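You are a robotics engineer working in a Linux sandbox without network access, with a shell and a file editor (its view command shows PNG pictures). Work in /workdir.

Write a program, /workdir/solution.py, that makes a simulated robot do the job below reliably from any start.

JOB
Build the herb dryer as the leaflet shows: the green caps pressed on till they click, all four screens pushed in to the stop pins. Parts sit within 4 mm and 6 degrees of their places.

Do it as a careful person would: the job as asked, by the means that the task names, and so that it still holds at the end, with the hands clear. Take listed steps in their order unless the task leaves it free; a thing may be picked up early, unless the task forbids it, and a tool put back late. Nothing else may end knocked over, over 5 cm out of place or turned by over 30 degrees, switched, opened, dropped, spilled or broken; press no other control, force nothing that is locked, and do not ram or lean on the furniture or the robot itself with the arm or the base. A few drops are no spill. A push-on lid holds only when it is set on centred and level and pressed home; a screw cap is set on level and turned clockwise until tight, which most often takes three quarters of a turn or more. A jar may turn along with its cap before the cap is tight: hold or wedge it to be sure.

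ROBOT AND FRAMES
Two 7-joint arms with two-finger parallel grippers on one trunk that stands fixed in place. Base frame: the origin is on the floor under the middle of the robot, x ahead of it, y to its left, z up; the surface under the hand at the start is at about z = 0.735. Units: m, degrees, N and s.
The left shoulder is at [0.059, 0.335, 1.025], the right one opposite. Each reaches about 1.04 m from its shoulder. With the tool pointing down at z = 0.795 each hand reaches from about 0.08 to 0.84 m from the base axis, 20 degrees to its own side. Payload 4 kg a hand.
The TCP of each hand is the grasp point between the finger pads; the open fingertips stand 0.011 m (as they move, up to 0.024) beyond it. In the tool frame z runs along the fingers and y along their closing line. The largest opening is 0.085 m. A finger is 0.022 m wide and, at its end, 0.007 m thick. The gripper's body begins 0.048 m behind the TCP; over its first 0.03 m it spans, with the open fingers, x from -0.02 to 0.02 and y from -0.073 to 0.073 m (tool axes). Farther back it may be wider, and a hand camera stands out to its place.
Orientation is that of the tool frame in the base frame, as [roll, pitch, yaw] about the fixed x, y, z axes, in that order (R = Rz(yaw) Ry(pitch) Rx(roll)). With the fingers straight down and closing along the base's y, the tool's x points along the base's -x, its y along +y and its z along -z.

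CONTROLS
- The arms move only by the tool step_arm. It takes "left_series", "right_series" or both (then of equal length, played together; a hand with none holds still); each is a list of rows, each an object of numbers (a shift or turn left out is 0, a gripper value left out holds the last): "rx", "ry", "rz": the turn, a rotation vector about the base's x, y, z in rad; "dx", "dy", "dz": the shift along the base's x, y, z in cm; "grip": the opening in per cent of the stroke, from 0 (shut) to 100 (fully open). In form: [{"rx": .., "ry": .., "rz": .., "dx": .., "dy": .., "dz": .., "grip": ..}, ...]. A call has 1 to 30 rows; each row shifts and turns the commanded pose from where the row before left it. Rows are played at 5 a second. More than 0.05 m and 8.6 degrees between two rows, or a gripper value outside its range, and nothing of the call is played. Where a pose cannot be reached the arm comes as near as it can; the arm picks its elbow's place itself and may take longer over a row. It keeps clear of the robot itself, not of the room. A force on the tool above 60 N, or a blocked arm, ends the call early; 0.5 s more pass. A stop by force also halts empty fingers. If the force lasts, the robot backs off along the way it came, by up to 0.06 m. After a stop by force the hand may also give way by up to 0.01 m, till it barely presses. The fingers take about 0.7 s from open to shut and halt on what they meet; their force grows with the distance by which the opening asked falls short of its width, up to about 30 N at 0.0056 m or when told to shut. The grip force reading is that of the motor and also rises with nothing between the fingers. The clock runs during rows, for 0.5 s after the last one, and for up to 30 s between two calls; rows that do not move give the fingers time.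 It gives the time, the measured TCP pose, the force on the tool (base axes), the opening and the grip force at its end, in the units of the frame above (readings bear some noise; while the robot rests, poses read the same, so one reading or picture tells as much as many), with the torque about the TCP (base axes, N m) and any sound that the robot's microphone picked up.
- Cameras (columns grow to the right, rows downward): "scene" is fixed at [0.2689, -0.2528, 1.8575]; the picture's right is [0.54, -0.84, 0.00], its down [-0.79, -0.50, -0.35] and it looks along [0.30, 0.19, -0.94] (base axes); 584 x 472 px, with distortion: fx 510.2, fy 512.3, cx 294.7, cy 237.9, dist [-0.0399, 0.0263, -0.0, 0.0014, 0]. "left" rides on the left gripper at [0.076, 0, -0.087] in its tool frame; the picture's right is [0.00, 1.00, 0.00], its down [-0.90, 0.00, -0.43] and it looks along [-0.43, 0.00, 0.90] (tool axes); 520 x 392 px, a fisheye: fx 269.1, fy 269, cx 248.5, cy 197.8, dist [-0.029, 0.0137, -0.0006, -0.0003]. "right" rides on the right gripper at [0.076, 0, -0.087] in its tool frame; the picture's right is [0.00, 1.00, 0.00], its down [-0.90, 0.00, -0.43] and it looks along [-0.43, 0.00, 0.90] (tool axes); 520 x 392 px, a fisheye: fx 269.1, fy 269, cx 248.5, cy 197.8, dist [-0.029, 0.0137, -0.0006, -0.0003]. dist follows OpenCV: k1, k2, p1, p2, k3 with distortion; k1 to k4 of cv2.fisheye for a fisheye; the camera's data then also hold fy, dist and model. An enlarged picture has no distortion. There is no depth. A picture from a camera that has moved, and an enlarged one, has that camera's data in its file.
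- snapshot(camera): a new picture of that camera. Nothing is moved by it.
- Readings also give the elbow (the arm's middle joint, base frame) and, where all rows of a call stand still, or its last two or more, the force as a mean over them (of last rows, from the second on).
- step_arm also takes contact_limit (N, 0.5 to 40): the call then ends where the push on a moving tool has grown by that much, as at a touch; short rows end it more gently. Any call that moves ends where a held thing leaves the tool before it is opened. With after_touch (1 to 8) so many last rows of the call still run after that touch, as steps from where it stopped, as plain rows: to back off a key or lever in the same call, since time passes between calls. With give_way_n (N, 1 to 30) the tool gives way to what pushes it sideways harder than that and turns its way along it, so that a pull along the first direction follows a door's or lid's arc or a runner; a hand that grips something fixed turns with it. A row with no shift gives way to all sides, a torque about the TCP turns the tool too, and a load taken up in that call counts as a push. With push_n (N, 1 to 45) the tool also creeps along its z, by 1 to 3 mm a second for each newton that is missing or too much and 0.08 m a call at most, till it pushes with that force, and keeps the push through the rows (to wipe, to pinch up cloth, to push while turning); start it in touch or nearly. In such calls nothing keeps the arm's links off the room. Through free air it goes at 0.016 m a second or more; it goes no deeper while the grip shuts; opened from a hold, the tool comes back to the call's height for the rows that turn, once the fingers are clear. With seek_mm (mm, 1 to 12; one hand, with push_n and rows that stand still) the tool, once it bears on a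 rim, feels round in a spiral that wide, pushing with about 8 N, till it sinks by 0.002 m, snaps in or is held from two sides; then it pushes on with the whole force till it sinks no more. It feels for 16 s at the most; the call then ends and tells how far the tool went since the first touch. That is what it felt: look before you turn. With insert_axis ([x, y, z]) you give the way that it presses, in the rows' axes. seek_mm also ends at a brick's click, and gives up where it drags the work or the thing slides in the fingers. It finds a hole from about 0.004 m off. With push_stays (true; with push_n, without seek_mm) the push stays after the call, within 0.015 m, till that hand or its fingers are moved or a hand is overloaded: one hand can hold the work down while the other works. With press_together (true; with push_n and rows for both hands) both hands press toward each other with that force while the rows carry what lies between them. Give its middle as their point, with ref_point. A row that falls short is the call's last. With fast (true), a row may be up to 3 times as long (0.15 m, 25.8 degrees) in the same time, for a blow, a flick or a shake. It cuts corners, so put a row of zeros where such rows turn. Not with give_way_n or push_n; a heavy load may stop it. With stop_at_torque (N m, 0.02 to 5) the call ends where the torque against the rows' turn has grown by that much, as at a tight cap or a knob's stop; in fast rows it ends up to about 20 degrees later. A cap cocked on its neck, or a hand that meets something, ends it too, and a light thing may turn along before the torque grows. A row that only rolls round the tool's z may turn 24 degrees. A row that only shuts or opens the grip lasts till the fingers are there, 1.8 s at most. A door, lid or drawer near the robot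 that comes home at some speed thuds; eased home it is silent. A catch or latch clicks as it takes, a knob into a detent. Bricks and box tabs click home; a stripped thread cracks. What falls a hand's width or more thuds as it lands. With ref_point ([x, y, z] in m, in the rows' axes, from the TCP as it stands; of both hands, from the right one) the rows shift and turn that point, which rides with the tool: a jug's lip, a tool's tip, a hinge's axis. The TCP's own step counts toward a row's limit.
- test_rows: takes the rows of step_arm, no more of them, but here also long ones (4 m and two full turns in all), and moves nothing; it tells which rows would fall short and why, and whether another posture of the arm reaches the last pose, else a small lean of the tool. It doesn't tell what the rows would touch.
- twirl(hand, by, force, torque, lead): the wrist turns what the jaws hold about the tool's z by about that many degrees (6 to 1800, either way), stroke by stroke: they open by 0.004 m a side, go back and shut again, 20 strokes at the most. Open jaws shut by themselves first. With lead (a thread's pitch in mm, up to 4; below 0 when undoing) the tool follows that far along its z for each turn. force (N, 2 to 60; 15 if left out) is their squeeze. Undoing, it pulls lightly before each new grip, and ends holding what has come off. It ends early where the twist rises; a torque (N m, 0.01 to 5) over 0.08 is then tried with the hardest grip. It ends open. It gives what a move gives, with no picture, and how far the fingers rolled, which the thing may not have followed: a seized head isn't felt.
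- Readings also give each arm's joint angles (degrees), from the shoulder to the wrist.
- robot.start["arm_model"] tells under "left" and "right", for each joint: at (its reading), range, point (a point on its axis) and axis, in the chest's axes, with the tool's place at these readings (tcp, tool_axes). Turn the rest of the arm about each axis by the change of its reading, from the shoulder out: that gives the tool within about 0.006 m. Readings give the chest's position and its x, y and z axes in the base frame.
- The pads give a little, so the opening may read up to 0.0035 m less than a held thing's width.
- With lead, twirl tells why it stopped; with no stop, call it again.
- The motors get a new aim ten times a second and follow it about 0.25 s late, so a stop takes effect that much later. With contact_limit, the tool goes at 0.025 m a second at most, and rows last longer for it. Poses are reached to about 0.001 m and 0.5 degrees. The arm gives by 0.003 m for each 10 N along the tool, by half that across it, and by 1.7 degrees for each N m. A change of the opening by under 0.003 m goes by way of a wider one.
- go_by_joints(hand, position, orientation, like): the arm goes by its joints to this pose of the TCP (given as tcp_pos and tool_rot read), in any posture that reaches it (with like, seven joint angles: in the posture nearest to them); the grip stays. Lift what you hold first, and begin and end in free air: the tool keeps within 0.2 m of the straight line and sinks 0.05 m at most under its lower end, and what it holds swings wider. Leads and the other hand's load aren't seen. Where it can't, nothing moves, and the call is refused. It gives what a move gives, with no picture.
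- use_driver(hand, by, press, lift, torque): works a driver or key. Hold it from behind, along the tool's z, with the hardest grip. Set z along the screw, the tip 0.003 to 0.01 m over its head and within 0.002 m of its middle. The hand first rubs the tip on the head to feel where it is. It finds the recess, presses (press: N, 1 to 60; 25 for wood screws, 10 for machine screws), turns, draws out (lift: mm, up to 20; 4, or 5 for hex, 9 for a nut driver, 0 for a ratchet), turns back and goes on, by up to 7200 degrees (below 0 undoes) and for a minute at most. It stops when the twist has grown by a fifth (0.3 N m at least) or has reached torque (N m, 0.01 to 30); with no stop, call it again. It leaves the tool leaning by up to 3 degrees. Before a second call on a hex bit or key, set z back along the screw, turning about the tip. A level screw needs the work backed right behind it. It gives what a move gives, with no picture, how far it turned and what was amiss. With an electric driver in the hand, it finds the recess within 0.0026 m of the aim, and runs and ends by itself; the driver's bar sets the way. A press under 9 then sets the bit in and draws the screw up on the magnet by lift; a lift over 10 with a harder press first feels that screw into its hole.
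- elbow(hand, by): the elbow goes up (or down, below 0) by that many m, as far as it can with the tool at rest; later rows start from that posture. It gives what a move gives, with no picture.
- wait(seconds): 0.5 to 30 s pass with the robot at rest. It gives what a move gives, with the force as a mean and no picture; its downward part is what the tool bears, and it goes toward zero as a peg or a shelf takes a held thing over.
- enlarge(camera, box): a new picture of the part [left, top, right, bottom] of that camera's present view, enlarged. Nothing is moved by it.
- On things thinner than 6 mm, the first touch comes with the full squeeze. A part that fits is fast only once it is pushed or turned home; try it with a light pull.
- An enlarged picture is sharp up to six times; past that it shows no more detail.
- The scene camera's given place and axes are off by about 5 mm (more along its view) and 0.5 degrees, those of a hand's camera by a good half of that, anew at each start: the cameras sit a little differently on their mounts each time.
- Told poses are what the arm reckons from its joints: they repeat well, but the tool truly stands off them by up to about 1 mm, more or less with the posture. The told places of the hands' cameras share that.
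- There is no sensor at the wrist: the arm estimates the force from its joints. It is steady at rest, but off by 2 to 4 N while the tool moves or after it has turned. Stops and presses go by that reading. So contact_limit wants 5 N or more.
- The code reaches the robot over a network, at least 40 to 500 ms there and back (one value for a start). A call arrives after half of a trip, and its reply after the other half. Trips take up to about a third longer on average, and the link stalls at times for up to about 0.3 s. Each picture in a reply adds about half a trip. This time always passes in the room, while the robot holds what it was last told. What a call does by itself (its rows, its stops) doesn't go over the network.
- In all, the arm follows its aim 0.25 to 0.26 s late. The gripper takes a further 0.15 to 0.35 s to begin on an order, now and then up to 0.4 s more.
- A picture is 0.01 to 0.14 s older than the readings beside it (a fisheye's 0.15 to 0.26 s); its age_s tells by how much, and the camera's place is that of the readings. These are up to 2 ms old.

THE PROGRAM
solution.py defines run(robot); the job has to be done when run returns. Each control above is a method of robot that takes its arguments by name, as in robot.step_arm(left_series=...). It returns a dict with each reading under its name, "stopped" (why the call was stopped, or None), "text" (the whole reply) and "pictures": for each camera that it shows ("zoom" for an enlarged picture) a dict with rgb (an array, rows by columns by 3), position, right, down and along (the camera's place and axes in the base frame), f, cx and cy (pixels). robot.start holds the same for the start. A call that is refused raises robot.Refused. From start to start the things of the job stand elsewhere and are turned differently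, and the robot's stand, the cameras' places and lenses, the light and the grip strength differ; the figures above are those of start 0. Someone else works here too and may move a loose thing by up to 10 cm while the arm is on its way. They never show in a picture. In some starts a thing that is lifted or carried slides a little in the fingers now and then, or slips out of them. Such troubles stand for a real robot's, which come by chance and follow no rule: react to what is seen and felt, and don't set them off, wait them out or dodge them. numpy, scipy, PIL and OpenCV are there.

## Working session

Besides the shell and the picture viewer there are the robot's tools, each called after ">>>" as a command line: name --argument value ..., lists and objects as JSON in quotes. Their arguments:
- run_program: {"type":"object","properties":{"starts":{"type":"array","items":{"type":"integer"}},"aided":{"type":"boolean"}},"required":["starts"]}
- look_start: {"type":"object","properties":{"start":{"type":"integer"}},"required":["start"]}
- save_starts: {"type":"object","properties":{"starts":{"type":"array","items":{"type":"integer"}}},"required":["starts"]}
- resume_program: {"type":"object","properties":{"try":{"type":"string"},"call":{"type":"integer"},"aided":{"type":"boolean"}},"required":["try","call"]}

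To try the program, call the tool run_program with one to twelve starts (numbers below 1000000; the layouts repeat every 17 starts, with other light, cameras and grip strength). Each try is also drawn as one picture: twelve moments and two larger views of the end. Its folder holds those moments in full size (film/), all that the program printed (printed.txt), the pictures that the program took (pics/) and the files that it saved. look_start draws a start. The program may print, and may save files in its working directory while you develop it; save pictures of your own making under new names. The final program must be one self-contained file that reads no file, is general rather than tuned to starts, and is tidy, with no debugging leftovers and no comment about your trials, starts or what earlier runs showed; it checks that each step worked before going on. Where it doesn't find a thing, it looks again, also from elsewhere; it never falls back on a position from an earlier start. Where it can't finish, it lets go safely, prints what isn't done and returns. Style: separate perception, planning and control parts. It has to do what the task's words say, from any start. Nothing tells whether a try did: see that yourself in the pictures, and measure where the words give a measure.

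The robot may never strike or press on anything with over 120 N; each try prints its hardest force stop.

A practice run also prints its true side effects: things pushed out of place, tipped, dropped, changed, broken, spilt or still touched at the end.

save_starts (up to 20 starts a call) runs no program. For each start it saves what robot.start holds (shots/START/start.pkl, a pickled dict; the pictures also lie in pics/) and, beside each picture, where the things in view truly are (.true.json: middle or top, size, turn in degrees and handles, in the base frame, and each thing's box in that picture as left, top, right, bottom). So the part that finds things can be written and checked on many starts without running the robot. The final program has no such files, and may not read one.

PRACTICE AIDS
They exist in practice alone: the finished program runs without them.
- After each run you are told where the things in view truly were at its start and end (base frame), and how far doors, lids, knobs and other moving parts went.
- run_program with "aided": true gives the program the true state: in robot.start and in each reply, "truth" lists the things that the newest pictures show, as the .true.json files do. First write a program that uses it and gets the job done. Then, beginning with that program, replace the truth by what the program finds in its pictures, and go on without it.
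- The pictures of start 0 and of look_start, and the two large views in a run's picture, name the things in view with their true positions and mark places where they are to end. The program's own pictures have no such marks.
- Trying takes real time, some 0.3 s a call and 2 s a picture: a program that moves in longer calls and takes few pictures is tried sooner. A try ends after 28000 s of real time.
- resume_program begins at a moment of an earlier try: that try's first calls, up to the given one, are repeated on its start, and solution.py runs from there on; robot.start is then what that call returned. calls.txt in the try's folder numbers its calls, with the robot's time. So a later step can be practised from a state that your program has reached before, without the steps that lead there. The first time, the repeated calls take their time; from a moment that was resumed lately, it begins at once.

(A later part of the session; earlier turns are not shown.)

```bash
cd /workdir && cat src/d_kin.py src/e_plan.py
```

```text
# ======================================================================================
# Planning
# ======================================================================================

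def rotations(axis, angles):
    """A stack of rotation matrices about one axis."""
    flat = Rotation.from_euler(axis, np.reshape(angles, (-1, 1)), degrees=True).as_matrix()
    return flat.reshape(*np.shape(angles), 3, 3)


def zyz_angles(r, sign):
    """The angles of three joints that turn about z, y and z, with the given sign of the bend."""
    return np.degrees(np.stack([np.arctan2(sign * r[..., 1, 2], sign * r[..., 0, 2]),
                                sign * np.arccos(np.clip(r[..., 2, 2], -1, 1)),
                                np.arctan2(sign * r[..., 2, 1], -sign * r[..., 2, 0])], axis=-1))


def triad(z, y):
    x = unit(np.cross(y, z))
    return np.stack(np.broadcast_arrays(x, np.cross(unit(z), x), unit(z)), axis=-1)


class Kinematics:
    """One arm: a ball-jointed shoulder, an elbow and a ball-jointed wrist."""

    SWIVELS = np.radians(np.arange(-80, 81, 10))

    def __init__(self, model, chest):
        unbend, axes, points = np.eye(4), [], []
        for axis, point, angle in zip(model["axis"], np.array(model["point"]), model["at"]):
            axes.append(unbend[:3, :3] @ axis)
            points.append(apply(unbend, point))
            back = from_twist(np.r_[0, 0, 0, -np.radians(angle) * unit(np.array(axis))])
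            unbend = unbend @ shift(*point) @ back @ shift(*-point)
        self.signs = np.sign(np.sum(axes, axis=1))
        self.limits = np.array(model["range"], float)
        self.shoulder = points[1] + chest
        self.upper_arm, self.forearm = points[3] - points[1], points[5] - points[3]
        self.hand_length = norm(apply(unbend, model["tcp"]) - points[5])
        self.tool_axes = np.round(unbend[:3, :3] @ np.array(model["tool_axes"]).T)
        self.refused = []

    def forward(self, joints):
        """The tool's pose, the elbow and the wrist for one posture or a stack of them."""
        links = list(itertools.accumulate(
            (rotations(axis, joints[..., k] * self.signs[k]) for k, axis in enumerate("zyzyzyz")),
            np.matmul))
        elbow = self.shoulder + links[2] @ self.upper_arm
        wrist = elbow + links[3] @ self.forearm
        tool = np.zeros(joints.shape[:-1] + (4, 4)) + np.eye(4)
        tool[..., :3, :3] = links[6] @ self.tool_axes
        tool[..., :3, 3] = wrist + self.hand_length * tool[..., :3, 2]
        return tool, elbow, wrist

    def inverse(self, tools):
        """All sampled postures for each tool pose, and how awkward each is."""
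        span = tools[:, :3, 3] - self.hand_length * tools[:, :3, 2] - self.shoulder
        lengths = norm(self.upper_arm) ** 2 + norm(self.forearm) ** 2
        cosine = (norm(span) ** 2 - lengths) / (2 * self.upper_arm[2] * self.forearm[2])
        bend = np.degrees(np.arccos(np.clip(cosine, -1, 1)))
        elbow = rotations("y", bend)
        folded = triad(self.upper_arm + elbow @ self.forearm, np.array([0.0, 1.0, 0.0]))
        level = unit(np.cross(UP, span))
        hinge = (level[:, None] * np.cos(self.SWIVELS)[:, None]
                 + np.cross(unit(span), level)[:, None] * np.sin(self.SWIVELS)[:, None])
        shoulder = triad(span[:, None], hinge) @ np.swapaxes(folded, 1, 2)[:, None]
        wrist = (np.swapaxes(shoulder @ elbow[:, None], 2, 3)
                 @ (tools[:, :3, :3] @ self.tool_axes.T)[:, None])
        bends = np.broadcast_to(bend[:, None, None], shoulder.shape[:2] + (1,))
        forward = np.where(shoulder[..., 0, 2] - shoulder[..., 2, 0] > 0, 1, -1)
        joints = self.signs * np.concatenate([
            np.concatenate([zyz_angles(shoulder, forward), bends, zyz_angles(wrist, sign)], axis=-1)
            for sign in (1, -1)], axis=1)
        swivel = (np.tile(self.SWIVELS, 2) / np.radians(40)) ** 2
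        return joints, self.strain(joints) + swivel

    def strain(self, joints):
        """A penalty for joints near their stops and for a nearly straight elbow, wrist or
        shoulder; infinite where the arm should not go."""
        room = np.minimum(joints - self.limits[:, 0], self.limits[:, 1] - joints).min(-1)
        room = np.min([room, joints[..., 3] / 2 - 6, np.abs(joints[..., 5]),
                       np.abs(joints[..., 1]) + 8], axis=0)
        return np.where((room > 6) & ~self.is_refused(joints),
                        (np.maximum(28 - room, 0) / 13) ** 2, np.inf)

    def is_refused(self, joints):
        """Tells which postures are like one that the robot would not take."""
        return np.any([np.abs(joints - posture).max(-1) < degrees
                       for posture, degrees in self.refused], axis=0)


class Setback(Exception):
    """A step did not go as planned; it may still work after a fresh look."""


class Blocked(Setback):
    """There is no free path."""


class Refusal(Setback):
    """The robot would not make a move."""


# A pinch is a place where the fingers can close along its y, with the tool coming down its z and
# tilted about its y: (pose in the part, width in mm, largest tilt, penalty).
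PINCHES = {
    FRAME: [(shift(z=0.15), 9, 30, 0)]
    + [(shift(z=0.154) @ turn("x", side), 21.7, 60, 4) for side in (-90, 90)],
    RAIL: [(shift(y=y) @ turn("z", 90), 20, 45, 40 * y) for y in (0, 0.02, 0.05, 0.085)]
    + [(turn("YZ", [90, 90]), 12, 45, 4)],
    CAP: [(shift(z=z), 19, 180, 0) for z in (0, 0.005)],
    PIN: [(shift(z=z), 18, 105, 0) for z in (0.183, 0.188)],
    SCREEN: [(shift(-0.064, 0, z), 17, 180, 0) for z in (0.008, 0.012)]
    + [(shift(-0.067, 0, 0.01), 17, 15, 0.5)]
    + [(shift(0, y, 0.01), 9, 15, 2) for y in (-0.0705, 0.0705)]
    + [(shift(0.0455, 0, 0.01) @ turn("z", 90), 9, 15, 2)]}

# The points of a held part that go in first; the hand's camera has to see some of them.
LEADS = {FRAME: [(x, y, 0) for x in (-0.061, 0.061) for y in (-0.005, 0.005)],
         RAIL: [(x, y, 0.006) for x in (-0.005, 0.005) for y in (-0.081, 0.081)],
         CAP: [(0, 0, -0.025), (0, 0, -0.035)],
         PIN: [(0, 0, -0.03), (0, 0, -0.04)],
         SCREEN: [(x, y, 0.016) for x in (-0.042, 0.042) for y in (-0.075, 0.075)]}

# How far the fingertips may go beyond a pinch, and how much wider than the part they may open.
DEPTHS = (10, 6.5, 4.3, 1.8, -1, -4.3)
FINGER_ROOMS = (16 * MM, 9 * MM, 4 * MM)
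APPROACH = 45 * MM


class Grasp:
    """The tool's pose in a part's frame and the width between the pads; also how much of a pad
    covers the part (mm^2), how long their contact is (mm) and how much the camera sees."""

    def __init__(self, shape, pose, width, penalty=0.0):
        self.pose, self.width = pose, width
        hand, tip = Body(gripper(width), pose), fingertip(width)
        pad = np.array([(x, 0, -z) for x in range(-10, 11) for z in np.arange(0.5, 37)]) * MM
        self.area = np.sum(shape.distance(apply(pose, pad + tip * UP)) < 0)
        core = pad[(np.abs(pad[:, 0]) < 9 * MM) & (pad[:, 2] < -2 * MM)]
        contact = core[shape.distance(apply(pose, core + (0, width / 2 - 0.05 * MM, tip))) < 0]
        self.span = norm(np.ptp(contact, axis=0)) / MM if len(contact) else 0
        self.cost = penalty + 300 / max(self.area, 1) + 25 / max(self.span, 1)
        eye, leads = (pose @ CAMERA)[:3, 3], np.array(LEADS[shape])
        x, y, z = apply(inv(pose @ CAMERA), leads).T
        self.sight = np.mean((np.abs(x) < 1.2 * z) & (np.abs(y) < 0.85 * z)
                             & ~hand.hides(leads, eye) & ~shape.hides(leads, eye))


@functools.lru_cache(maxsize=None)
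def grasps_of(shape):
    grasps = []
    for site, width, most, penalty in PINCHES[shape]:
        width *= MM
        tilts = [tilt for tilt in range(-165, 181, 15) if abs(tilt) <= most]
        flips = (0,) if shape.twins is ROUND else (0, 180)
        for tilt, flip, depth in itertools.product(tilts, flips, DEPTHS):
            pose = site @ turn("YZ", [180 + tilt, flip]) @ shift(z=depth * MM - fingertip(width))
            hands = [Body(gripper(width + 4 * MM), pose @ shift(aside * MM, 0, -back * MM))
                     for aside in (-1.5, 1.5) for back in (0, 8)]
            if clearance(hands, shape.surface, 0.01).min() > 1.4 * MM:
                grasps.append(Grasp(shape, pose, width, penalty))
    return [grasp for grasp in grasps if grasp.area > 80 and grasp.span > 6]


def presses():
    """The ways to set the shut fingers on the middle of a cap's top."""
    return [Grasp(CAP, shift(z=CAP.high[2]) @ turn("y", 180 + tilt)
                  @ shift(11 * MM * np.sign(tilt), 0, -fingertip(0)), 0.0)
            for tilt in range(-45, 46, 15)]


Reach = namedtuple("Reach", "cost pose opening outside inside away")
Transfer = namedtuple("Transfer", "cost arm grasp pick place station")


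class Station:
    """A pose at which a part is taken or left, and the straight way by which it goes or comes.

    A reach tells how an arm serves it: the part's pose (of those that look alike), how wide the
    hand opens, and its postures: drawn back, at the part, and at the far end of the part's way."""

    def __init__(self, planner, part, pose, way):
        self.planner, self.shape, self.pose, self.way = planner, part.shape, pose, way
        self.obstacles = planner.place.bodies(but=part)
        self._postures = functools.lru_cache(None)(self._postures)
        self._crowding = functools.lru_cache(None)(self._crowding)
        ground = planner.place.ground_under(apply(pose, part.shape.middle))
        floor = planner.place.table if ground in (planner.place.table, None) else planner.place.board
        self.floor = floor.top[2, 3]

    def reach(self, arm, grasp, coming_from=None):
        """The best way for the arm to serve the station with this grasp, or None."""
        joints, costs = self._postures(arm, grasp)
        if coming_from is not None and len(costs):
            costs = costs + travel_cost(coming_from, joints[0])
        best = None
        for twin in np.argsort(costs.min(1, initial=np.inf)):
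            if costs[twin].min() >= (best.cost if best else np.inf):
                break
            crowding, opening = self._crowding(grasp, twin)
            totals = costs[twin] + crowding
            for index in np.argsort(totals):
                if totals[index] >= (best.cost - 0.3 if best else np.inf):
                    break
                if self.planner.arm_room(arm, joints[:, twin, index]).min() > Planner.MARGIN:
                    best = Reach(totals[index], self.pose @ self.shape.twins[twin], opening,
                                 *joints[:, twin, index])
        return best

    def _postures(self, arm, grasp):
        tools = self.pose @ self.shape.twins @ grasp.pose
        above = apply(tools, gripper(grasp.width).corners)[..., 2].min(1) > self.floor
        if not above.any():
            return None, np.zeros((0, 0))
        keys = np.array([tools @ shift(z=-APPROACH), tools, shift(*self.way) @ tools])
        joints, costs = arm.kinematics.inverse(keys.reshape(-1, 4, 4))
        joints, costs = joints.reshape(3, len(tools), -1, 7), costs.reshape(3, len(tools), -1)
        sweep = np.abs(np.diff(joints, axis=0)).max((0, 3))
        slant = angle_between(tools[:, :3, 2], -UP)[:, None]
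        across = max(-np.sign(arm.kinematics.shoulder[1]) * self.pose[1, 3] - 0.1, 0)
        costs = costs.max(0) + sweep / 40 + (slant / 45) ** 2 + 10 * across
        return joints, np.where((sweep < 60) & above[:, None], costs, np.inf)

    def _crowding(self, grasp, twin):
        """A penalty for how near the hand comes to other things (infinite if it would touch), and
        the widest opening for which there is room."""
        tool = self.pose @ self.shape.twins[twin] @ grasp.pose
        laden = self._room(grasp.width, [shift(*t * self.way) @ tool for t in (0, 0.25, 0.6, 1)])
        for penalty, extra in enumerate(FINGER_ROOMS if laden > 0 else ()):
            opening = grasp.width + extra
            empty = self._room(opening, [tool @ shift(z=-t * APPROACH) for t in (0, 0.5, 1)])
            if empty > 0:
                return 1.5 * penalty + 2 - min(laden, empty) / (7.5 * MM), opening
        return np.inf, None

    def _room(self, gap, tools):
        """The hand's spare distance from other things; the floor counts only if it is touched."""
        skin, room = gripper(gap).surface, 15 * MM
        points, slack = apply(np.array(tools), skin), np.where(skin[:, 2] > 0, MM, 5 * MM)
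        for body in bodies_near(self.obstacles, points, 20 * MM):
            least = np.min(body.distance(points, 20 * MM) - slack)
            if least < 0:
                return least
            if body.shape not in (BOARD, TABLE):
                room = min(room, least)
        return room


def travel_cost(start, postures):
    """Bending the wrist over to its other side takes a wide swing of the hand."""
    change, flipped = np.abs(postures - start), postures[..., 5] * start[5] < 0
    return change.max(-1) / 100 + flipped * change[..., 5] / 30


class Planner:
    """Chooses grasps, postures, points of view and free paths. While one arm gets about, the
    other waits, as a rule in its parking posture."""

    MARGIN = 25 * MM
    LINK_RADIUS = 60 * MM

    def __init__(self, place, arms):
        self.place, self.arms, self.rng = place, arms, np.random.default_rng(0)
        self.parking = {arm: self._parking(arm) for arm in arms}

    def _parking(self, arm):
        """A posture beside the work that keeps well off the wall."""
        side = np.sign(arm.kinematics.shoulder[1])
        y = side * max(side * self.place.base.pose[1, 3] + 0.44, 0.3)
        tools = np.array([shift(x, y, 1.08) @ turn("ZY", [90 * side, 180]) for x in (0.3, 0.34)])
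        joints, costs = arm.kinematics.inverse(tools)
        joints = joints.reshape(-1, 7)
        return joints[np.argmin(costs.ravel() - 400 * self.room(arm, joints, [arm.other.joints]))]

    def _robot_bodies(self, arm, other_joints):
        """The trunk and the other arm, in each of the given postures or else parked."""
        other, bodies = arm.other, [Body(TRUNK, LEVEL)]
        for joints in other_joints or [self.parking[other]]:
            tool, elbow, wrist = other.kinematics.forward(joints)
            bodies += [Body(LINK, along(elbow, end - elbow))
                       for end in (other.kinematics.shoulder, wrist)]
            bodies.append(Body(gripper(other.gap), tool))
        return bodies

    def arm_room(self, arm, postures, other_joints=None):
        """For each posture, the distance of the arm's links from all else, and that of its hand
        from the robot itself."""
        tools, elbows, wrists = arm.kinematics.forward(postures)
        steps = np.linspace(0, 1, 6)[:, None, None]
        shoulder = arm.kinematics.shoulder
        centres = np.concatenate([elbows + 0.5 * steps * (shoulder - elbows),
                                  elbows + steps * (wrists - elbows)])
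        robot = self._robot_bodies(arm, other_joints)
        hand = apply(tools, np.vstack([gripper(0.04).corners, gripper(0.04).surface[::16]]))
        return np.minimum(
            clearance(robot + self.place.bodies(), centres, 0.12).min(0) - self.LINK_RADIUS,
            clearance(robot, hand, 0.08).min(1) - 0.02)

    def room(self, arm, postures, other_joints=None):
        """For each posture, how far the arm, its hand and its load are from touching anything."""
        skin = gripper(arm.gap).surface[::3]
        if arm.load:
            skin = np.vstack([skin, apply(inv(arm.pose), arm.load.surface)])
        points = apply(arm.kinematics.forward(postures)[0], skin)
        return np.minimum(
            clearance(self.place.bodies(but=arm.load), points, 2 * self.MARGIN).min(1),
            self.arm_room(arm, postures, other_joints))

    def footing(self, arm, postures):
        """For each posture, how far the load is inside the table's open edges, less a share of its
        height over the table."""
        if not arm.load:
            return np.ones(len(postures))
        tools = inv(self.place.table.top) @ arm.kinematics.forward(postures)[0]
        x, y, z = apply(tools @ inv(arm.pose), [arm.load.middle])[:, 0].T
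        return np.minimum(x - TABLE.low[0], y - TABLE.low[1]) - 0.3 * z

    def route(self, arm, goal):
        """The postures through which the arm can swing freely to the goal. If it can be, a load
        stays low and over the table."""
        footing = min(*self.footing(arm, np.array([arm.joints, goal])), 0.1)
        tries = [(1, 0.02), (0.6, 0.02)] + [(0.6, 0.06), (0.6, np.inf)] * bool(arm.load)
        for share, slack in tries:
            if postures := self._route(arm, goal, share * self.MARGIN, footing - slack):
                return postures
        raise Blocked(f"the {arm.hand} arm has no free path")

    def _route(self, arm, goal, margin, footing):
        other, ends = [arm.other.joints], np.array([arm.joints, goal])
        end_room = self.room(arm, ends, other) - 2 * MM
        end_points = arm.kinematics.forward(ends)[0][:, :3, 3]

        def is_free(a, b):
            path = np.linspace(a, b, int(np.max(np.abs(b - a) / (1.5, 1.5, 2, 2, 3, 3, 6))) + 3)
            track = arm.kinematics.forward(path)[0][:, :3, 3]
            bulge = norm(track - np.linspace(track[0], track[-1], len(track))).max()
            dip = track[[0, -1], 2].min() - track[:, 2].min()
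            if (bulge > 0.17 or dip > 0.035 or self.footing(arm, path).min() < footing
                    or np.any(arm.kinematics.is_refused(path[1:]))):
                return False
            needed = np.min(end_room + 0.2 * norm(track[:, None] - end_points), axis=1)
            return all(np.all(self.room(arm, path[k::4], other) > np.minimum(needed[k::4], margin))
                       for k in range(min(4, len(path))))

        stops = self._detours(arm, *ends)
        usable = (self.room(arm, stops, other) > margin) & (self.footing(arm, stops) > footing)
        nodes = np.vstack([ends, stops[usable]])
        leg_is_free = functools.lru_cache(None)(lambda a, b: is_free(nodes[a], nodes[b]))
        lengths = norm(nodes[:, None] - nodes) ** 1.3 + 60
        for _ in range(600):
            onward, path = dijkstra(lengths, indices=1, return_predecessors=True)[1], [0]
            if onward[0] < 0:
                break
            while path[-1] != 1:
                path.append(onward[path[-1]])
            legs = [sorted(leg) for leg in zip(path, path[1:])]
            if all(leg_is_free(*leg) for leg in legs):
                return list(nodes[path[1:]])
            for a, b in legs:
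                if not leg_is_free(a, b):
                    lengths[a, b] = lengths[b, a] = np.inf
                    lengths[[node for node in (a, b) if node > 1]] += 30
        return None

    def _detours(self, arm, start, goal):
        """Postures at and between start and goal with the hand raised, and shifted at random from
        the arc of the swing or from a place in the box that the two span."""
        rng = self.rng
        share, lift, scatter = np.array(list(itertools.product(
            (0, 0, 0.17, 0.25, 0.33, 0.42, 0.5, 0.58, 0.67, 0.75, 0.83, 1, 1),
            (0.015, 0.03, 0.06, 0.1, 0.16, 0.24, 0.32), (0, 0.3, 0.6, 1, 1.3)))).T[..., None]
        shares = share + scatter * share * (1 - share) * rng.normal(size=(len(share), 7))
        straight = rng.random(share.shape) < 0.5
        stops = start + np.where(straight, share, shares) * (goal - start)

        def place(joints):
            return arm.kinematics.forward(joints)[0][..., :3, 3]

        in_box = np.clip(share + 0.6 * scatter * rng.normal(size=(len(share), 3)), -0.1, 1.1)
        line = place(start) + in_box * (place(goal) - place(start))
        moves = (straight * (line - place(stops))
                 + lift * (UP + scatter * rng.normal(size=line.shape) * (1, 1, 0.4)))
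        for _ in range(4):
            track = place(stops[:, None] + np.eye(8, 7))
            stops = stops + (moves[:, None] / 4 @ np.linalg.pinv(track[:, :7] - track[:, 7:]))[:, 0]
        return stops[np.isfinite(arm.kinematics.strain(stops))]

    def viewpoint(self, arm, points, distance, dislike, but=None, other_joints=None):
        """A posture from which the hand's camera sees the points. `dislike` rates the directions
        from the points to the eye, together with the tool poses."""
        target = (points.min(0) + points.max(0)) / 2
        directions = [UP] + [turn("ZY", [azimuth, slant])[:3, 2] for azimuth in range(0, 360, 30)
                             for slant in (12, 25, 38, 52, 65, 78)]
        eyes = np.array([target + scale * distance * d for scale in (1, 1.4) for d in directions])
        sights = np.array([along(eye, target - eye) for eye in eyes])
        tools = (sights[:, None] @ ROUND[::2] @ inv(SIGHT)).reshape(-1, 4, 4)
        bodies = self.place.bodies(but) + self._robot_bodies(arm, other_joints)
        points = points[::len(points) // 40 + 1]
        lines = np.tile(points, (len(eyes), 1)), np.repeat(eyes, len(points), axis=0)
        hidden = np.any([body.hides(*lines) for body in bodies], axis=0)
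        eye_costs = 8 * hidden.reshape(len(eyes), -1).mean(1) + 3 * norm(eyes - target) / distance
        joints, costs = arm.kinematics.inverse(tools)
        costs += travel_cost(arm.joints, joints)
        totals = (costs.min(1) + np.repeat(eye_costs, 12)
                  + dislike(np.repeat(unit(eyes - target), 12, axis=0), tools))
        order = np.argsort(totals)[:np.isfinite(totals).sum()]
        for first in range(0, len(order), 12):
            batch = order[first:first + 12]
            postures = joints[batch, costs[batch].argmin(1)]
            if (free := self.room(arm, postures, other_joints) > 1.4 * self.MARGIN).any():
                return postures[free][0]
        raise Setback(f"the {arm.hand} hand finds no point of view")

    def transfer(self, source, target, holds):
        """The best of the holds (arm and grasp) that takes a part from one station to another."""
        best = None
        for arm, grasp, penalty in holds:
            pick = source.reach(arm, grasp, arm.joints)
            if pick and (best is None or penalty + pick.cost < best.cost):
                place = target.reach(arm, grasp, pick.away)
                if place and (best is None or penalty + pick.cost + place.cost < best.cost):
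                    best = Transfer(penalty + pick.cost + place.cost, arm, grasp, pick, place, target)
        return best

    def holds(self, shape):
        """Each arm with each grasp, the firmest first."""
        return sorted(((arm, grasp, grasp.cost) for arm in self.arms for grasp in grasps_of(shape)),
                      key=lambda hold: hold[2])

    def next_transfer(self, part, source, goal):
        """The move that brings a part to its goal or, if no grasp suits both ends, the first of
        the moves that lay it down in a better way. If it can be, the hand's camera sees the goal."""
        holds = self.holds(part.shape)
        sighted = [(arm, grasp, cost + 3 * (1 - grasp.sight))
                   for arm, grasp, cost in holds if grasp.sight > 0]
        for last_holds in (sighted, holds):
            if move := (self.transfer(source, goal, last_holds)
                        or self._restaging(part, source, goal, last_holds)):
                return move
        raise Setback(f"no grasp brings the {part.shape.name} to its place")

    def _restaging(self, part, source, goal, last_holds):
        holds = self.holds(part.shape)
        first_holds = [hold for hold in holds if source.reach(*hold[:2])]
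        onward = [(arm, grasp, cost + reach.cost) for arm, grasp, cost in last_holds
                  if (reach := goal.reach(arm, grasp))]
        stages = self.stages(part) if first_holds else []
        for _ in range(3):
            onward.sort(key=lambda hold: hold[2])
            useful = [(stage, cost) for stage in stages
                      if (cost := next((cost + reach.cost for arm, grasp, cost in onward
                                        if (reach := stage.reach(arm, grasp))), None))]
            moves = ((self.transfer(source, stage, first_holds), cost)
                     for stage, cost in sorted(useful, key=lambda entry: entry[1]))
            moves = list(itertools.islice(((move, cost) for move, cost in moves if move), 5))
            if moves:
                return min(moves, key=lambda entry: entry[0].cost + entry[1])[0]
            onward = [hold for hold in holds if any(stage.reach(*hold[:2]) for stage, _ in useful)]
        return None

    def stages(self, part, height=0.0):
        """For each way in which the part can lie, the roomiest spots on (or over) the board."""
        cell, top = 5 * MM, self.place.board.top
        origin = TABLE.low[:2] - 0.1
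        floor = np.stack(np.meshgrid(np.arange(origin[0], 0.25, cell),
                                     np.arange(origin[1], 0.6, cell), 0.0, indexing="ij"), -1)[:, :, 0]
        room = np.min([body.distance(apply(top @ shift(z=5 * MM), floor), 0.06)
                       for body in self.place.bodies(but=part)
                       if body.shape not in (BOARD, TABLE)], axis=0)
        inset = np.minimum(floor - BOARD.low, BOARD.high - floor)[..., :2].min(-1)
        spots = floor[::2, ::2][inset[::2, ::2] > min(0.045, 2 * part.shape.radius)]
        if part.shape.twins is ROUND:
            room = np.minimum(room, inset)
        stations = []
        for rest in part.shape.rests:
            upright = part.shape.twins is ROUND and abs(rest[2, 2]) > 0.9
            for yaw in (0,) if upright else range(0, 360, 30):
                pose = turn("z", yaw) @ part.shape.lying(rest)
                outline = apply(pose, part.shape.surface[::2])[:, :2]
                x, y = np.round((spots[:, None, :2] + outline - origin) / cell).astype(int).T
                clear = room[x, y].min(0)
                for wish in ((-0.14, -0.12, 0), (-0.14, 0.12, 0)):
                    best = np.argmax(clear - 0.08 * norm(spots - wish))
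                    if clear[best] > 8 * MM:
                        lying = top @ shift(*spots[best] + height * UP) @ pose
                        stations.append(Station(self, part, lying, 0.04 * UP))
        return stations
```

```bash
cd /workdir && cat src/f_arm.py src/g_steps.py; cat t37.py; cat ed.py
```

```text
# ======================================================================================
# Control
# ======================================================================================

class Arm:
    """Moves one arm, works its gripper and takes pictures with its camera. A part that it holds
    is its load; the load's pose follows the tool, and `hold` is how it was gripped. `mount` and
    `bias` correct the told pose of the camera and the told place of the hand; `trim` does so for
    the pictures of one spot. `sounds` lists the snaps and pops heard during its calls."""

    TOUCH = 7.0

    def __init__(self, robot, hand):
        start = robot.start
        self.robot, self.hand = robot, hand
        self.kinematics = Kinematics(start["arm_model"][hand], np.array(start["chest position"]))
        self.first_picture = start["pictures"][hand]
        self.board_tint = wood_tint(self.first_picture["rgb"])
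        self.mount = self.bias = self.trim = LEVEL
        self.other, self.sounds = None, []
        self.load, self.load_width, self.hold = None, 0.0, LEVEL
        self._read(start)
        self.aim = self.pose[:3, 3]

    @property
    def body(self):
        return Body(gripper(self.gap), self.pose)

    def _read(self, reply):
        pose = (self.bias @ shift(*reply[f"{self.hand}_tcp_pos"])
                @ turn("xyz", reply[f"{self.hand}_tool_rot"]))
        if self.load:
            self.load.pose = pose @ inv(self.pose) @ self.load.pose
        self.pose, self.reply = pose, reply
        self.joints = np.array(reply[f"{self.hand}_joint angles"], float)
        self.gap = reply[f"{self.hand}_finger_gap"]

    def _ask(self, control, **arguments):
        try:
            reply = getattr(self.robot, control)(**arguments)
        except self.robot.Refused as refusal:
            raise Refusal(f"the {self.hand} arm refused a call ({refusal})") from None
        for heard in re.findall("heard:(.*)", reply["text"]):
            self.sounds += re.findall("snap|pop", heard.replace("click", "snap"))
        return reply

    def _call(self, control, **arguments):
        """Makes one move and tells whether it ran to its end."""
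        self._read(self._ask(control, **arguments))
        if self.reply["stopped"]:
            self.aim = self.pose[:3, 3]
        if self.load and self.gap < self.load_width - 4 * MM:
            name, self.load = self.load.shape.name, None
            raise Setback(f"the {name} left the fingers")
        return not self.reply["stopped"]

    def _play(self, rows, **options):
        return self._call("step_arm", **{f"{self.hand}_series": rows}, **options)

    def _swing(self, joints):
        """Tells whether the arm got there. A late report of a lost load does not hold it up."""
        pose = self.kinematics.forward(joints)[0]
        for _ in range(2):
            if self._call("go_by_joints", hand=self.hand, position=pose[:3, 3].tolist(),
                          orientation=roll_pitch_yaw(pose).tolist(), like=joints.tolist()):
                self.aim, self.trim = (self.bias @ pose)[:3, 3], LEVEL
                return True
            if "left the tool" not in self.reply["stopped"]:
                break
        return False

    def swing_to(self, joints):
        """Goes to a posture by the joints, in shorter swings if the robot refuses a long one.
        If the arm meets something, it goes back and keeps off that place from then on."""
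        start, sweep = self.joints, np.abs(joints - self.joints).max()
        try:
            arrived = self._swing(joints)
        except Refusal:
            if sweep < 25:
                self.kinematics.refused.append((joints, 0.8 * sweep))
                raise
            self.swing_to((start + joints) / 2)
            self.swing_to(joints)
            return
        if not arrived:
            reason, gone = self.reply["stopped"], np.abs(self.joints - start).max()
            self.kinematics.refused.append((self.joints, min(0.8 * gone, 25)))
            self._swing(start)
            raise Setback(f"the {self.hand} arm was {reason}")

    def slide_to(self, pose, limit=None, pace=10 * MM):
        """Goes straight to a pose, by `pace` a row, and tells whether it got there before the push
        on the tool grew by the limit. Steps count from the aim, as the readings jitter about it."""
        step = np.r_[pose[:3, 3] - self.aim, step_between(self.pose, pose)[3:]]
        count = int(max(norm(step[:3]) / pace, norm(step[3:]) / np.radians(4))) + 1
        values = step / count * (100, 100, 100, 1, 1, 1)
        row = dict(zip(("dx", "dy", "dz", "rx", "ry", "rz"), values.tolist()))
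        options = {"contact_limit": limit} if limit else {}
        for played in range(0, count, 30):
            if not self._play([row] * min(30, count - played), **options):
                return False
        self.aim = pose[:3, 3] + 0.25 * np.clip(self.pose[:3, 3] - pose[:3, 3], -MM, MM)
        return True

    def feel_to(self, pose, pace=3 * MM, limit=TOUCH):
        """Like slide_to, but it gives up only at the second touch, since one may be just noise.
        Tells whether the tool got there: a light touch only holds it back."""
        if not self.slide_to(pose, limit, pace):
            self.slide_to(pose, limit, pace)
        return self.way_to(pose) < 2.5 * MM

    def way_to(self, pose):
        return norm(pose[:3, 3] - self.pose[:3, 3])

    def tool_for(self, pose):
        """The tool's pose that puts the load at the given pose."""
        return self.load.nearest_twin(pose) @ inv(self.load.pose) @ self.pose

    def grasp(self):
        return Grasp(self.load.shape, inv(self.load.pose) @ self.pose, self.gap)

    def set_gap(self, gap):
        self._play([{"grip": float(np.clip(100 * gap / 0.085, 0, 100))}])

    def grab(self, part, width):
        opening = self.gap
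        self.set_gap(0)
        self._call("wait", seconds=0.5)
        if not -3.5 * MM < self.gap - width < 2.5 * MM:
            self.let_go(opening)
            raise Setback(f"the fingers did not close on the {part.shape.name}")
        self.load, self.load_width, self.hold = part, self.gap, inv(self.pose) @ part.pose

    def let_go(self, opening):
        """Takes the push off the tool, opens the fingers and draws them back."""
        self.load = None
        if norm(self.aim - self.pose[:3, 3]) > MM:
            self.slide_to(self.pose)
        self.set_gap(opening)
        self.slide_to(self.pose @ shift(z=-APPROACH))

    def view_of(self, picture):
        told = shift(*picture["position"])
        axes = np.array([picture["right"], picture["down"], picture["along"]]).T
        told[:3, :3] = Rotation.from_matrix(axes).as_matrix()
        return View(picture, self.trim @ self.bias @ told @ self.mount, self.body, self.board_tint)

    def wide_view(self):
        self._call("wait", seconds=0.5)
        return self.view_of(self._ask("snapshot", camera=self.hand)["pictures"][self.hand])

    def close_views(self, *groups):
        """An enlarged view of each group of points that needs a closer one than the one before."""
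        self._call("wait", seconds=0.5)
        lens = View(self.first_picture, self.pose @ CAMERA @ self.mount, None, None)
        views, last = [], np.inf
        for points in groups:
            pixels = np.clip(lens.project(points), 0, lens.size)
            half = np.clip(np.ptp(pixels, axis=0).max() / 2 + 14, 45, lens.size[1] / 2)
            middle = np.clip((pixels.min(0) + pixels.max(0)) / 2, half, lens.size - half)
            if half < 0.55 * last:
                box, last = np.r_[middle - half, middle + half].astype(int).tolist(), half
                reply = self._ask("enlarge", camera=self.hand, box=box)
                views.append(self.view_of(reply["pictures"]["zoom"]))
        return views


# ======================================================================================
# The job
# ======================================================================================

# An opening on a part's way to its seat: how far from the seat the part is when it enters, the
# points of the part that enter, and the bodies that form the opening.
Gate = namedtuple("Gate", "distance lead guides")


class Step:
    """The fitting of one part. It goes to its seat along a straight way, against `direction`.

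    standoff: how far before a gate it is lined up; probe: how far it is put in before that is
    checked; push: how far beyond the seat the yielding arm then aims; slack: how far its `mark` may
    end from its place (mm, along the base's axes); side: -1 on the right, 1 on the left; guides:
    the bodies that fix the seat; part: the body that sits there once the step is done; misfits:
    those that would not hold there."""

    direction, standoff, probe, push = UP, 7 * MM, 6 * MM, 3 * MM
    mark, slack = (0, 0, 0), (3, 3, 2.5)

    def __init__(self, name, base, side=0):
        self.name, self.base, self.side = name, base, side
        self.part, self.misfits = None, []
        self.setbacks, self.tried_spots = 0, []

    @property
    def way(self):
        """From the seat to where the part is well clear of its guides."""
        return (self.gates()[0].distance + max(self.standoff, 18 * MM)) * self.direction

    def before_seat(self, distance):
        return shift(*distance * self.direction) @ self.seat()

    def held_at(self, distance):
        """How the part is to be held at this distance from its seat."""
        return self.before_seat(distance)

    def stages_of_entry(self):
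        """A part of this kind at each gate and in the seat."""
        return [Body(self.shape, self.before_seat(distance))
                for distance in [0] + [gate.distance for gate in self.gates()]]

    def surroundings(self, gate, radius):
        """Points around a gate's opening and around the lead of the part that waits before it."""
        leads = np.vstack([apply(self.held_at(gate.distance + ahead), gate.lead)
                           for ahead in (MM, self.standoff)])
        return (leads[:, None] + radius * np.vstack([np.eye(3), -np.eye(3)])).reshape(-1, 3)

    def offset(self, part):
        return apply(part.pose, self.mark) - apply(self.seat(), self.mark)

    def distance_left(self, part, gate=None):
        """How far the part, or its lead for a gate, has still to go."""
        if gate is None:
            return self.offset(part) @ self.direction
        entering = self.held_at(gate.distance)
        pose = Body(self.shape, entering).nearest_twin(part.pose)
        return gate.distance + np.max((apply(pose, gate.lead) - apply(entering, gate.lead))
                                      @ self.direction)

    def is_entered(self, part):
        """Whether the part is somewhere between its first gate and its seat."""
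        distance = np.clip(self.distance_left(part), 0, self.gates()[0].distance)
        return part.shape is self.shape and part.is_near(self.before_seat(distance), 12, 12)

    def is_seated(self, part):
        offset = self.offset(part) @ self.base.pose[:3, :3]
        return np.all(np.abs(offset) / MM < self.slack) and part.is_near(self.seat(), 12, 6)

    def resting_pose(self, part):
        """The seated part's pose, rid of what is only an error of measurement."""
        return self.seat()


class FrameStep(Step):
    """A frame tends to lean toward its runners. Set against the slot's inner wall, it cannot."""

    shape, probe, slack = FRAME, 5 * MM, (3.5, 3.5, 3.5)

    def __init__(self, name, base, side):
        super().__init__(name, base, side)
        self.guides = [base]

    def gates(self):
        return [Gate(SLOT_DEPTH, [(-0.06, 0, 0), (0.06, 0, 0)], self.guides)]

    def seat(self):
        return (self.base.pose @ shift(0, 0.081 * self.side, -SLOT_DEPTH)
                @ turn("z", 90 + 90 * self.side))

    def held_at(self, distance):
        at_wall = shift(y=2.5 * MM) @ turn("x", 1.1) if distance < 10 * MM else LEVEL
        return self.before_seat(distance) @ at_wall

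    def resting_pose(self, part):
        x, y, _ = apply(inv(self.seat()) @ part.pose, (0, 0, 0.18))
        return self.seat() @ along((x, 0, 0), np.array([0, y, 0.18]))

    def point(self, x, z):
        """A point in the fitted frame's middle plane; x counts toward the rear of the dryer."""
        return apply(self.part.pose, np.array([-self.side * x, 0, z]) * MM)


class RailStep(Step):
    """A rail is hooked aslant over the right dowel, which it then draws along till its other hole
    is over the left one."""

    shape, slack = RAIL, (3.5, 3.5, 3)

    def __init__(self, name, base, frames, x):
        super().__init__(name, base)
        self.frames, self.x = frames, x

    @property
    def guides(self):
        return [frame.part for frame in self.frames]

    def gates(self):
        return [Gate((22.3 - 7 * frame.side) * MM, [(0, 0.081 * frame.side, -0.006)], [frame.part])
                for frame in self.frames]

    def seat(self):
        right, left = (frame.point(self.x, 170.7) for frame in self.frames)
        return shift(*(right + left) / 2) @ turn("z", heading(left - right) - 90)

    def held_at(self, distance):
        pose = self.before_seat(distance)
        if distance < 8 * MM:
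            return pose @ shift(y=-(inv(self.base.pose) @ pose)[1, 3])
        frame = self.frames[0 if distance > 23 * MM else 1]
        x, y, _ = apply(inv(pose), frame.point(self.x, 185))
        return pose @ shift(x, y - 0.081 * frame.side) @ turn("x", 5)

    def resting_pose(self, part):
        pose = Body(RAIL, self.seat()).nearest_twin(part.pose)
        return shift(*pose[:2, 3], self.seat()[2, 3]) @ turn("z", heading(pose[:, 1]) - 90)


class CapStep(Step):
    """A cap looks the same whether it has snapped on or only lies on its dowel."""

    shape, standoff, probe = CAP, 24 * MM, 5 * MM

    def __init__(self, name, base, frame, rail):
        super().__init__(name, base, frame.side)
        self.frame, self.rail, self.snapped = frame, rail, False

    def is_seated(self, part):
        return self.snapped and super().is_seated(part)

    @property
    def guides(self):
        return [self.frame.part, self.rail.part]

    def gates(self):
        return [Gate(10.3 * MM, [(0, 0, -0.009)], [self.frame.part])]

    def seat(self):
        return shift(*self.frame.point(self.rail.x, 185.7))


class PinStep(Step):
    shape, standoff, mark, slack = PIN, 10 * MM, (0, 0, 0.183), (5, 5, 4)

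    def __init__(self, name, base, rail, side):
        super().__init__(name, base, side)
        self.rail = rail

    @property
    def guides(self):
        return [self.rail.part]

    def holes(self):
        lower = apply(self.base.pose, (0.048, 0.035 * self.side, 0))
        return lower, apply(self.rail.part.pose, (0, 0.035 * self.side, 0.006))

    @property
    def direction(self):
        lower, upper = self.holes()
        return unit(upper - lower)

    def gates(self):
        return [Gate(175 * MM, [(0, 0, 0)], self.guides), Gate(16.3 * MM, [(0, 0, 0)], [self.base])]

    def seat(self):
        return along(self.holes()[1], self.direction) @ shift(z=-0.175)


class ScreenStep(Step):
    """A screen is carried in just above its runners and let down on them near the pins."""

    shape, standoff, probe, push, slack = SCREEN, 10 * MM, 25 * MM, 2 * MM, (4, 3.5, 3)

    def __init__(self, name, base, frames, height):
        super().__init__(name, base)
        self.frames, self.height = frames, height

    @property
    def guides(self):
        return [frame.part for frame in self.frames]

    @property
    def direction(self):
        return -self.base.pose[:3, 0]

    def gates(self):
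        return [Gate(105 * MM, [(0.05, y, 0.016) for y in (-0.065, 0.065)], self.guides)]

    def seat(self):
        middle = np.mean([frame.point(0, self.height) for frame in self.frames], axis=0)
        _, y, z = apply(inv(self.base.pose), middle)
        return self.base.pose @ shift(-5 * MM, y, z)

    def is_seated(self, part):
        return super().is_seated(part) and self.distance_left(part) < 2 * MM

    def held_at(self, distance):
        return shift(z=(3 if distance > 10 * MM else 0.5) * MM) @ self.before_seat(distance)


def assembly_steps(base):
    """The steps in the order of the leaflet."""
    sides = {"right": -1, "left": 1}
    frames = [FrameStep(f"{name} side frame", base, side) for name, side in sides.items()]
    rails = [RailStep(f"{name} rail", base, frames, x)
             for name, x in (("rear", 48.2), ("front", -48.2))]
    caps = [CapStep(f"{name} cap of the {rail.name}", base, frame, rail)
            for rail in rails for name, frame in zip(sides, frames)]
    pins = [PinStep(f"{name} stop pin", base, rails[0], side) for name, side in sides.items()]
    screens = [ScreenStep(f"screen {number}", base, frames, height)
               for number, height in enumerate(RUNNER_TOPS, 1)]
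    return frames + rails + caps + pins + screens
from rep import *
import dev,os
for run in ['018_start29','018_start19','018_start38','018_start25']:
    F=fits(run);calls=sorted({r['call'] for r in F.values() if len(r['views'])>=4 and r['views'][0][1]['model']=='fisheye'})
    for k in calls:
        i=next(i for i,r in F.items() if r['call']==k and r['shape']!='leaflet')
        try: r,b,V,O=case(run,i)
        except KeyError: continue
        w=Workplace([o for o in O if o.shape is BASE][0].pose);w.fitted=[o for o in O if o.shape in KIT];S=[]
        def fb(*a): x=fit_body(*a);S.append(f'{x.support:.2f}@{x.pose[0,3]*1000:.1f},{x.pose[1,3]*1000:.1f},{heading(x.pose[:,0]):.1f}');return x
        dev.fit_body=fb;p=w.base.pose;w.find_dryer(V);print(run,k,len(V),len(w.fitted),(p[:2,3]*1000).round(1),(w.base.pose[:2,3]*1000).round(1),*S)
def edit(path,*pairs):
    s=open(path).read()
    for a,b in zip(pairs[::2],pairs[1::2]):
        if isinstance(a,tuple):
            i=s.index(a[0]);j=s.index(a[1],i) if a[1] else len(s);s=s[:i]+b+s[j:]
        else:
            assert s.count(a)==1,(path,s.count(a),a);s=s.replace(a,b)
    open(path,'w').write(s)
```

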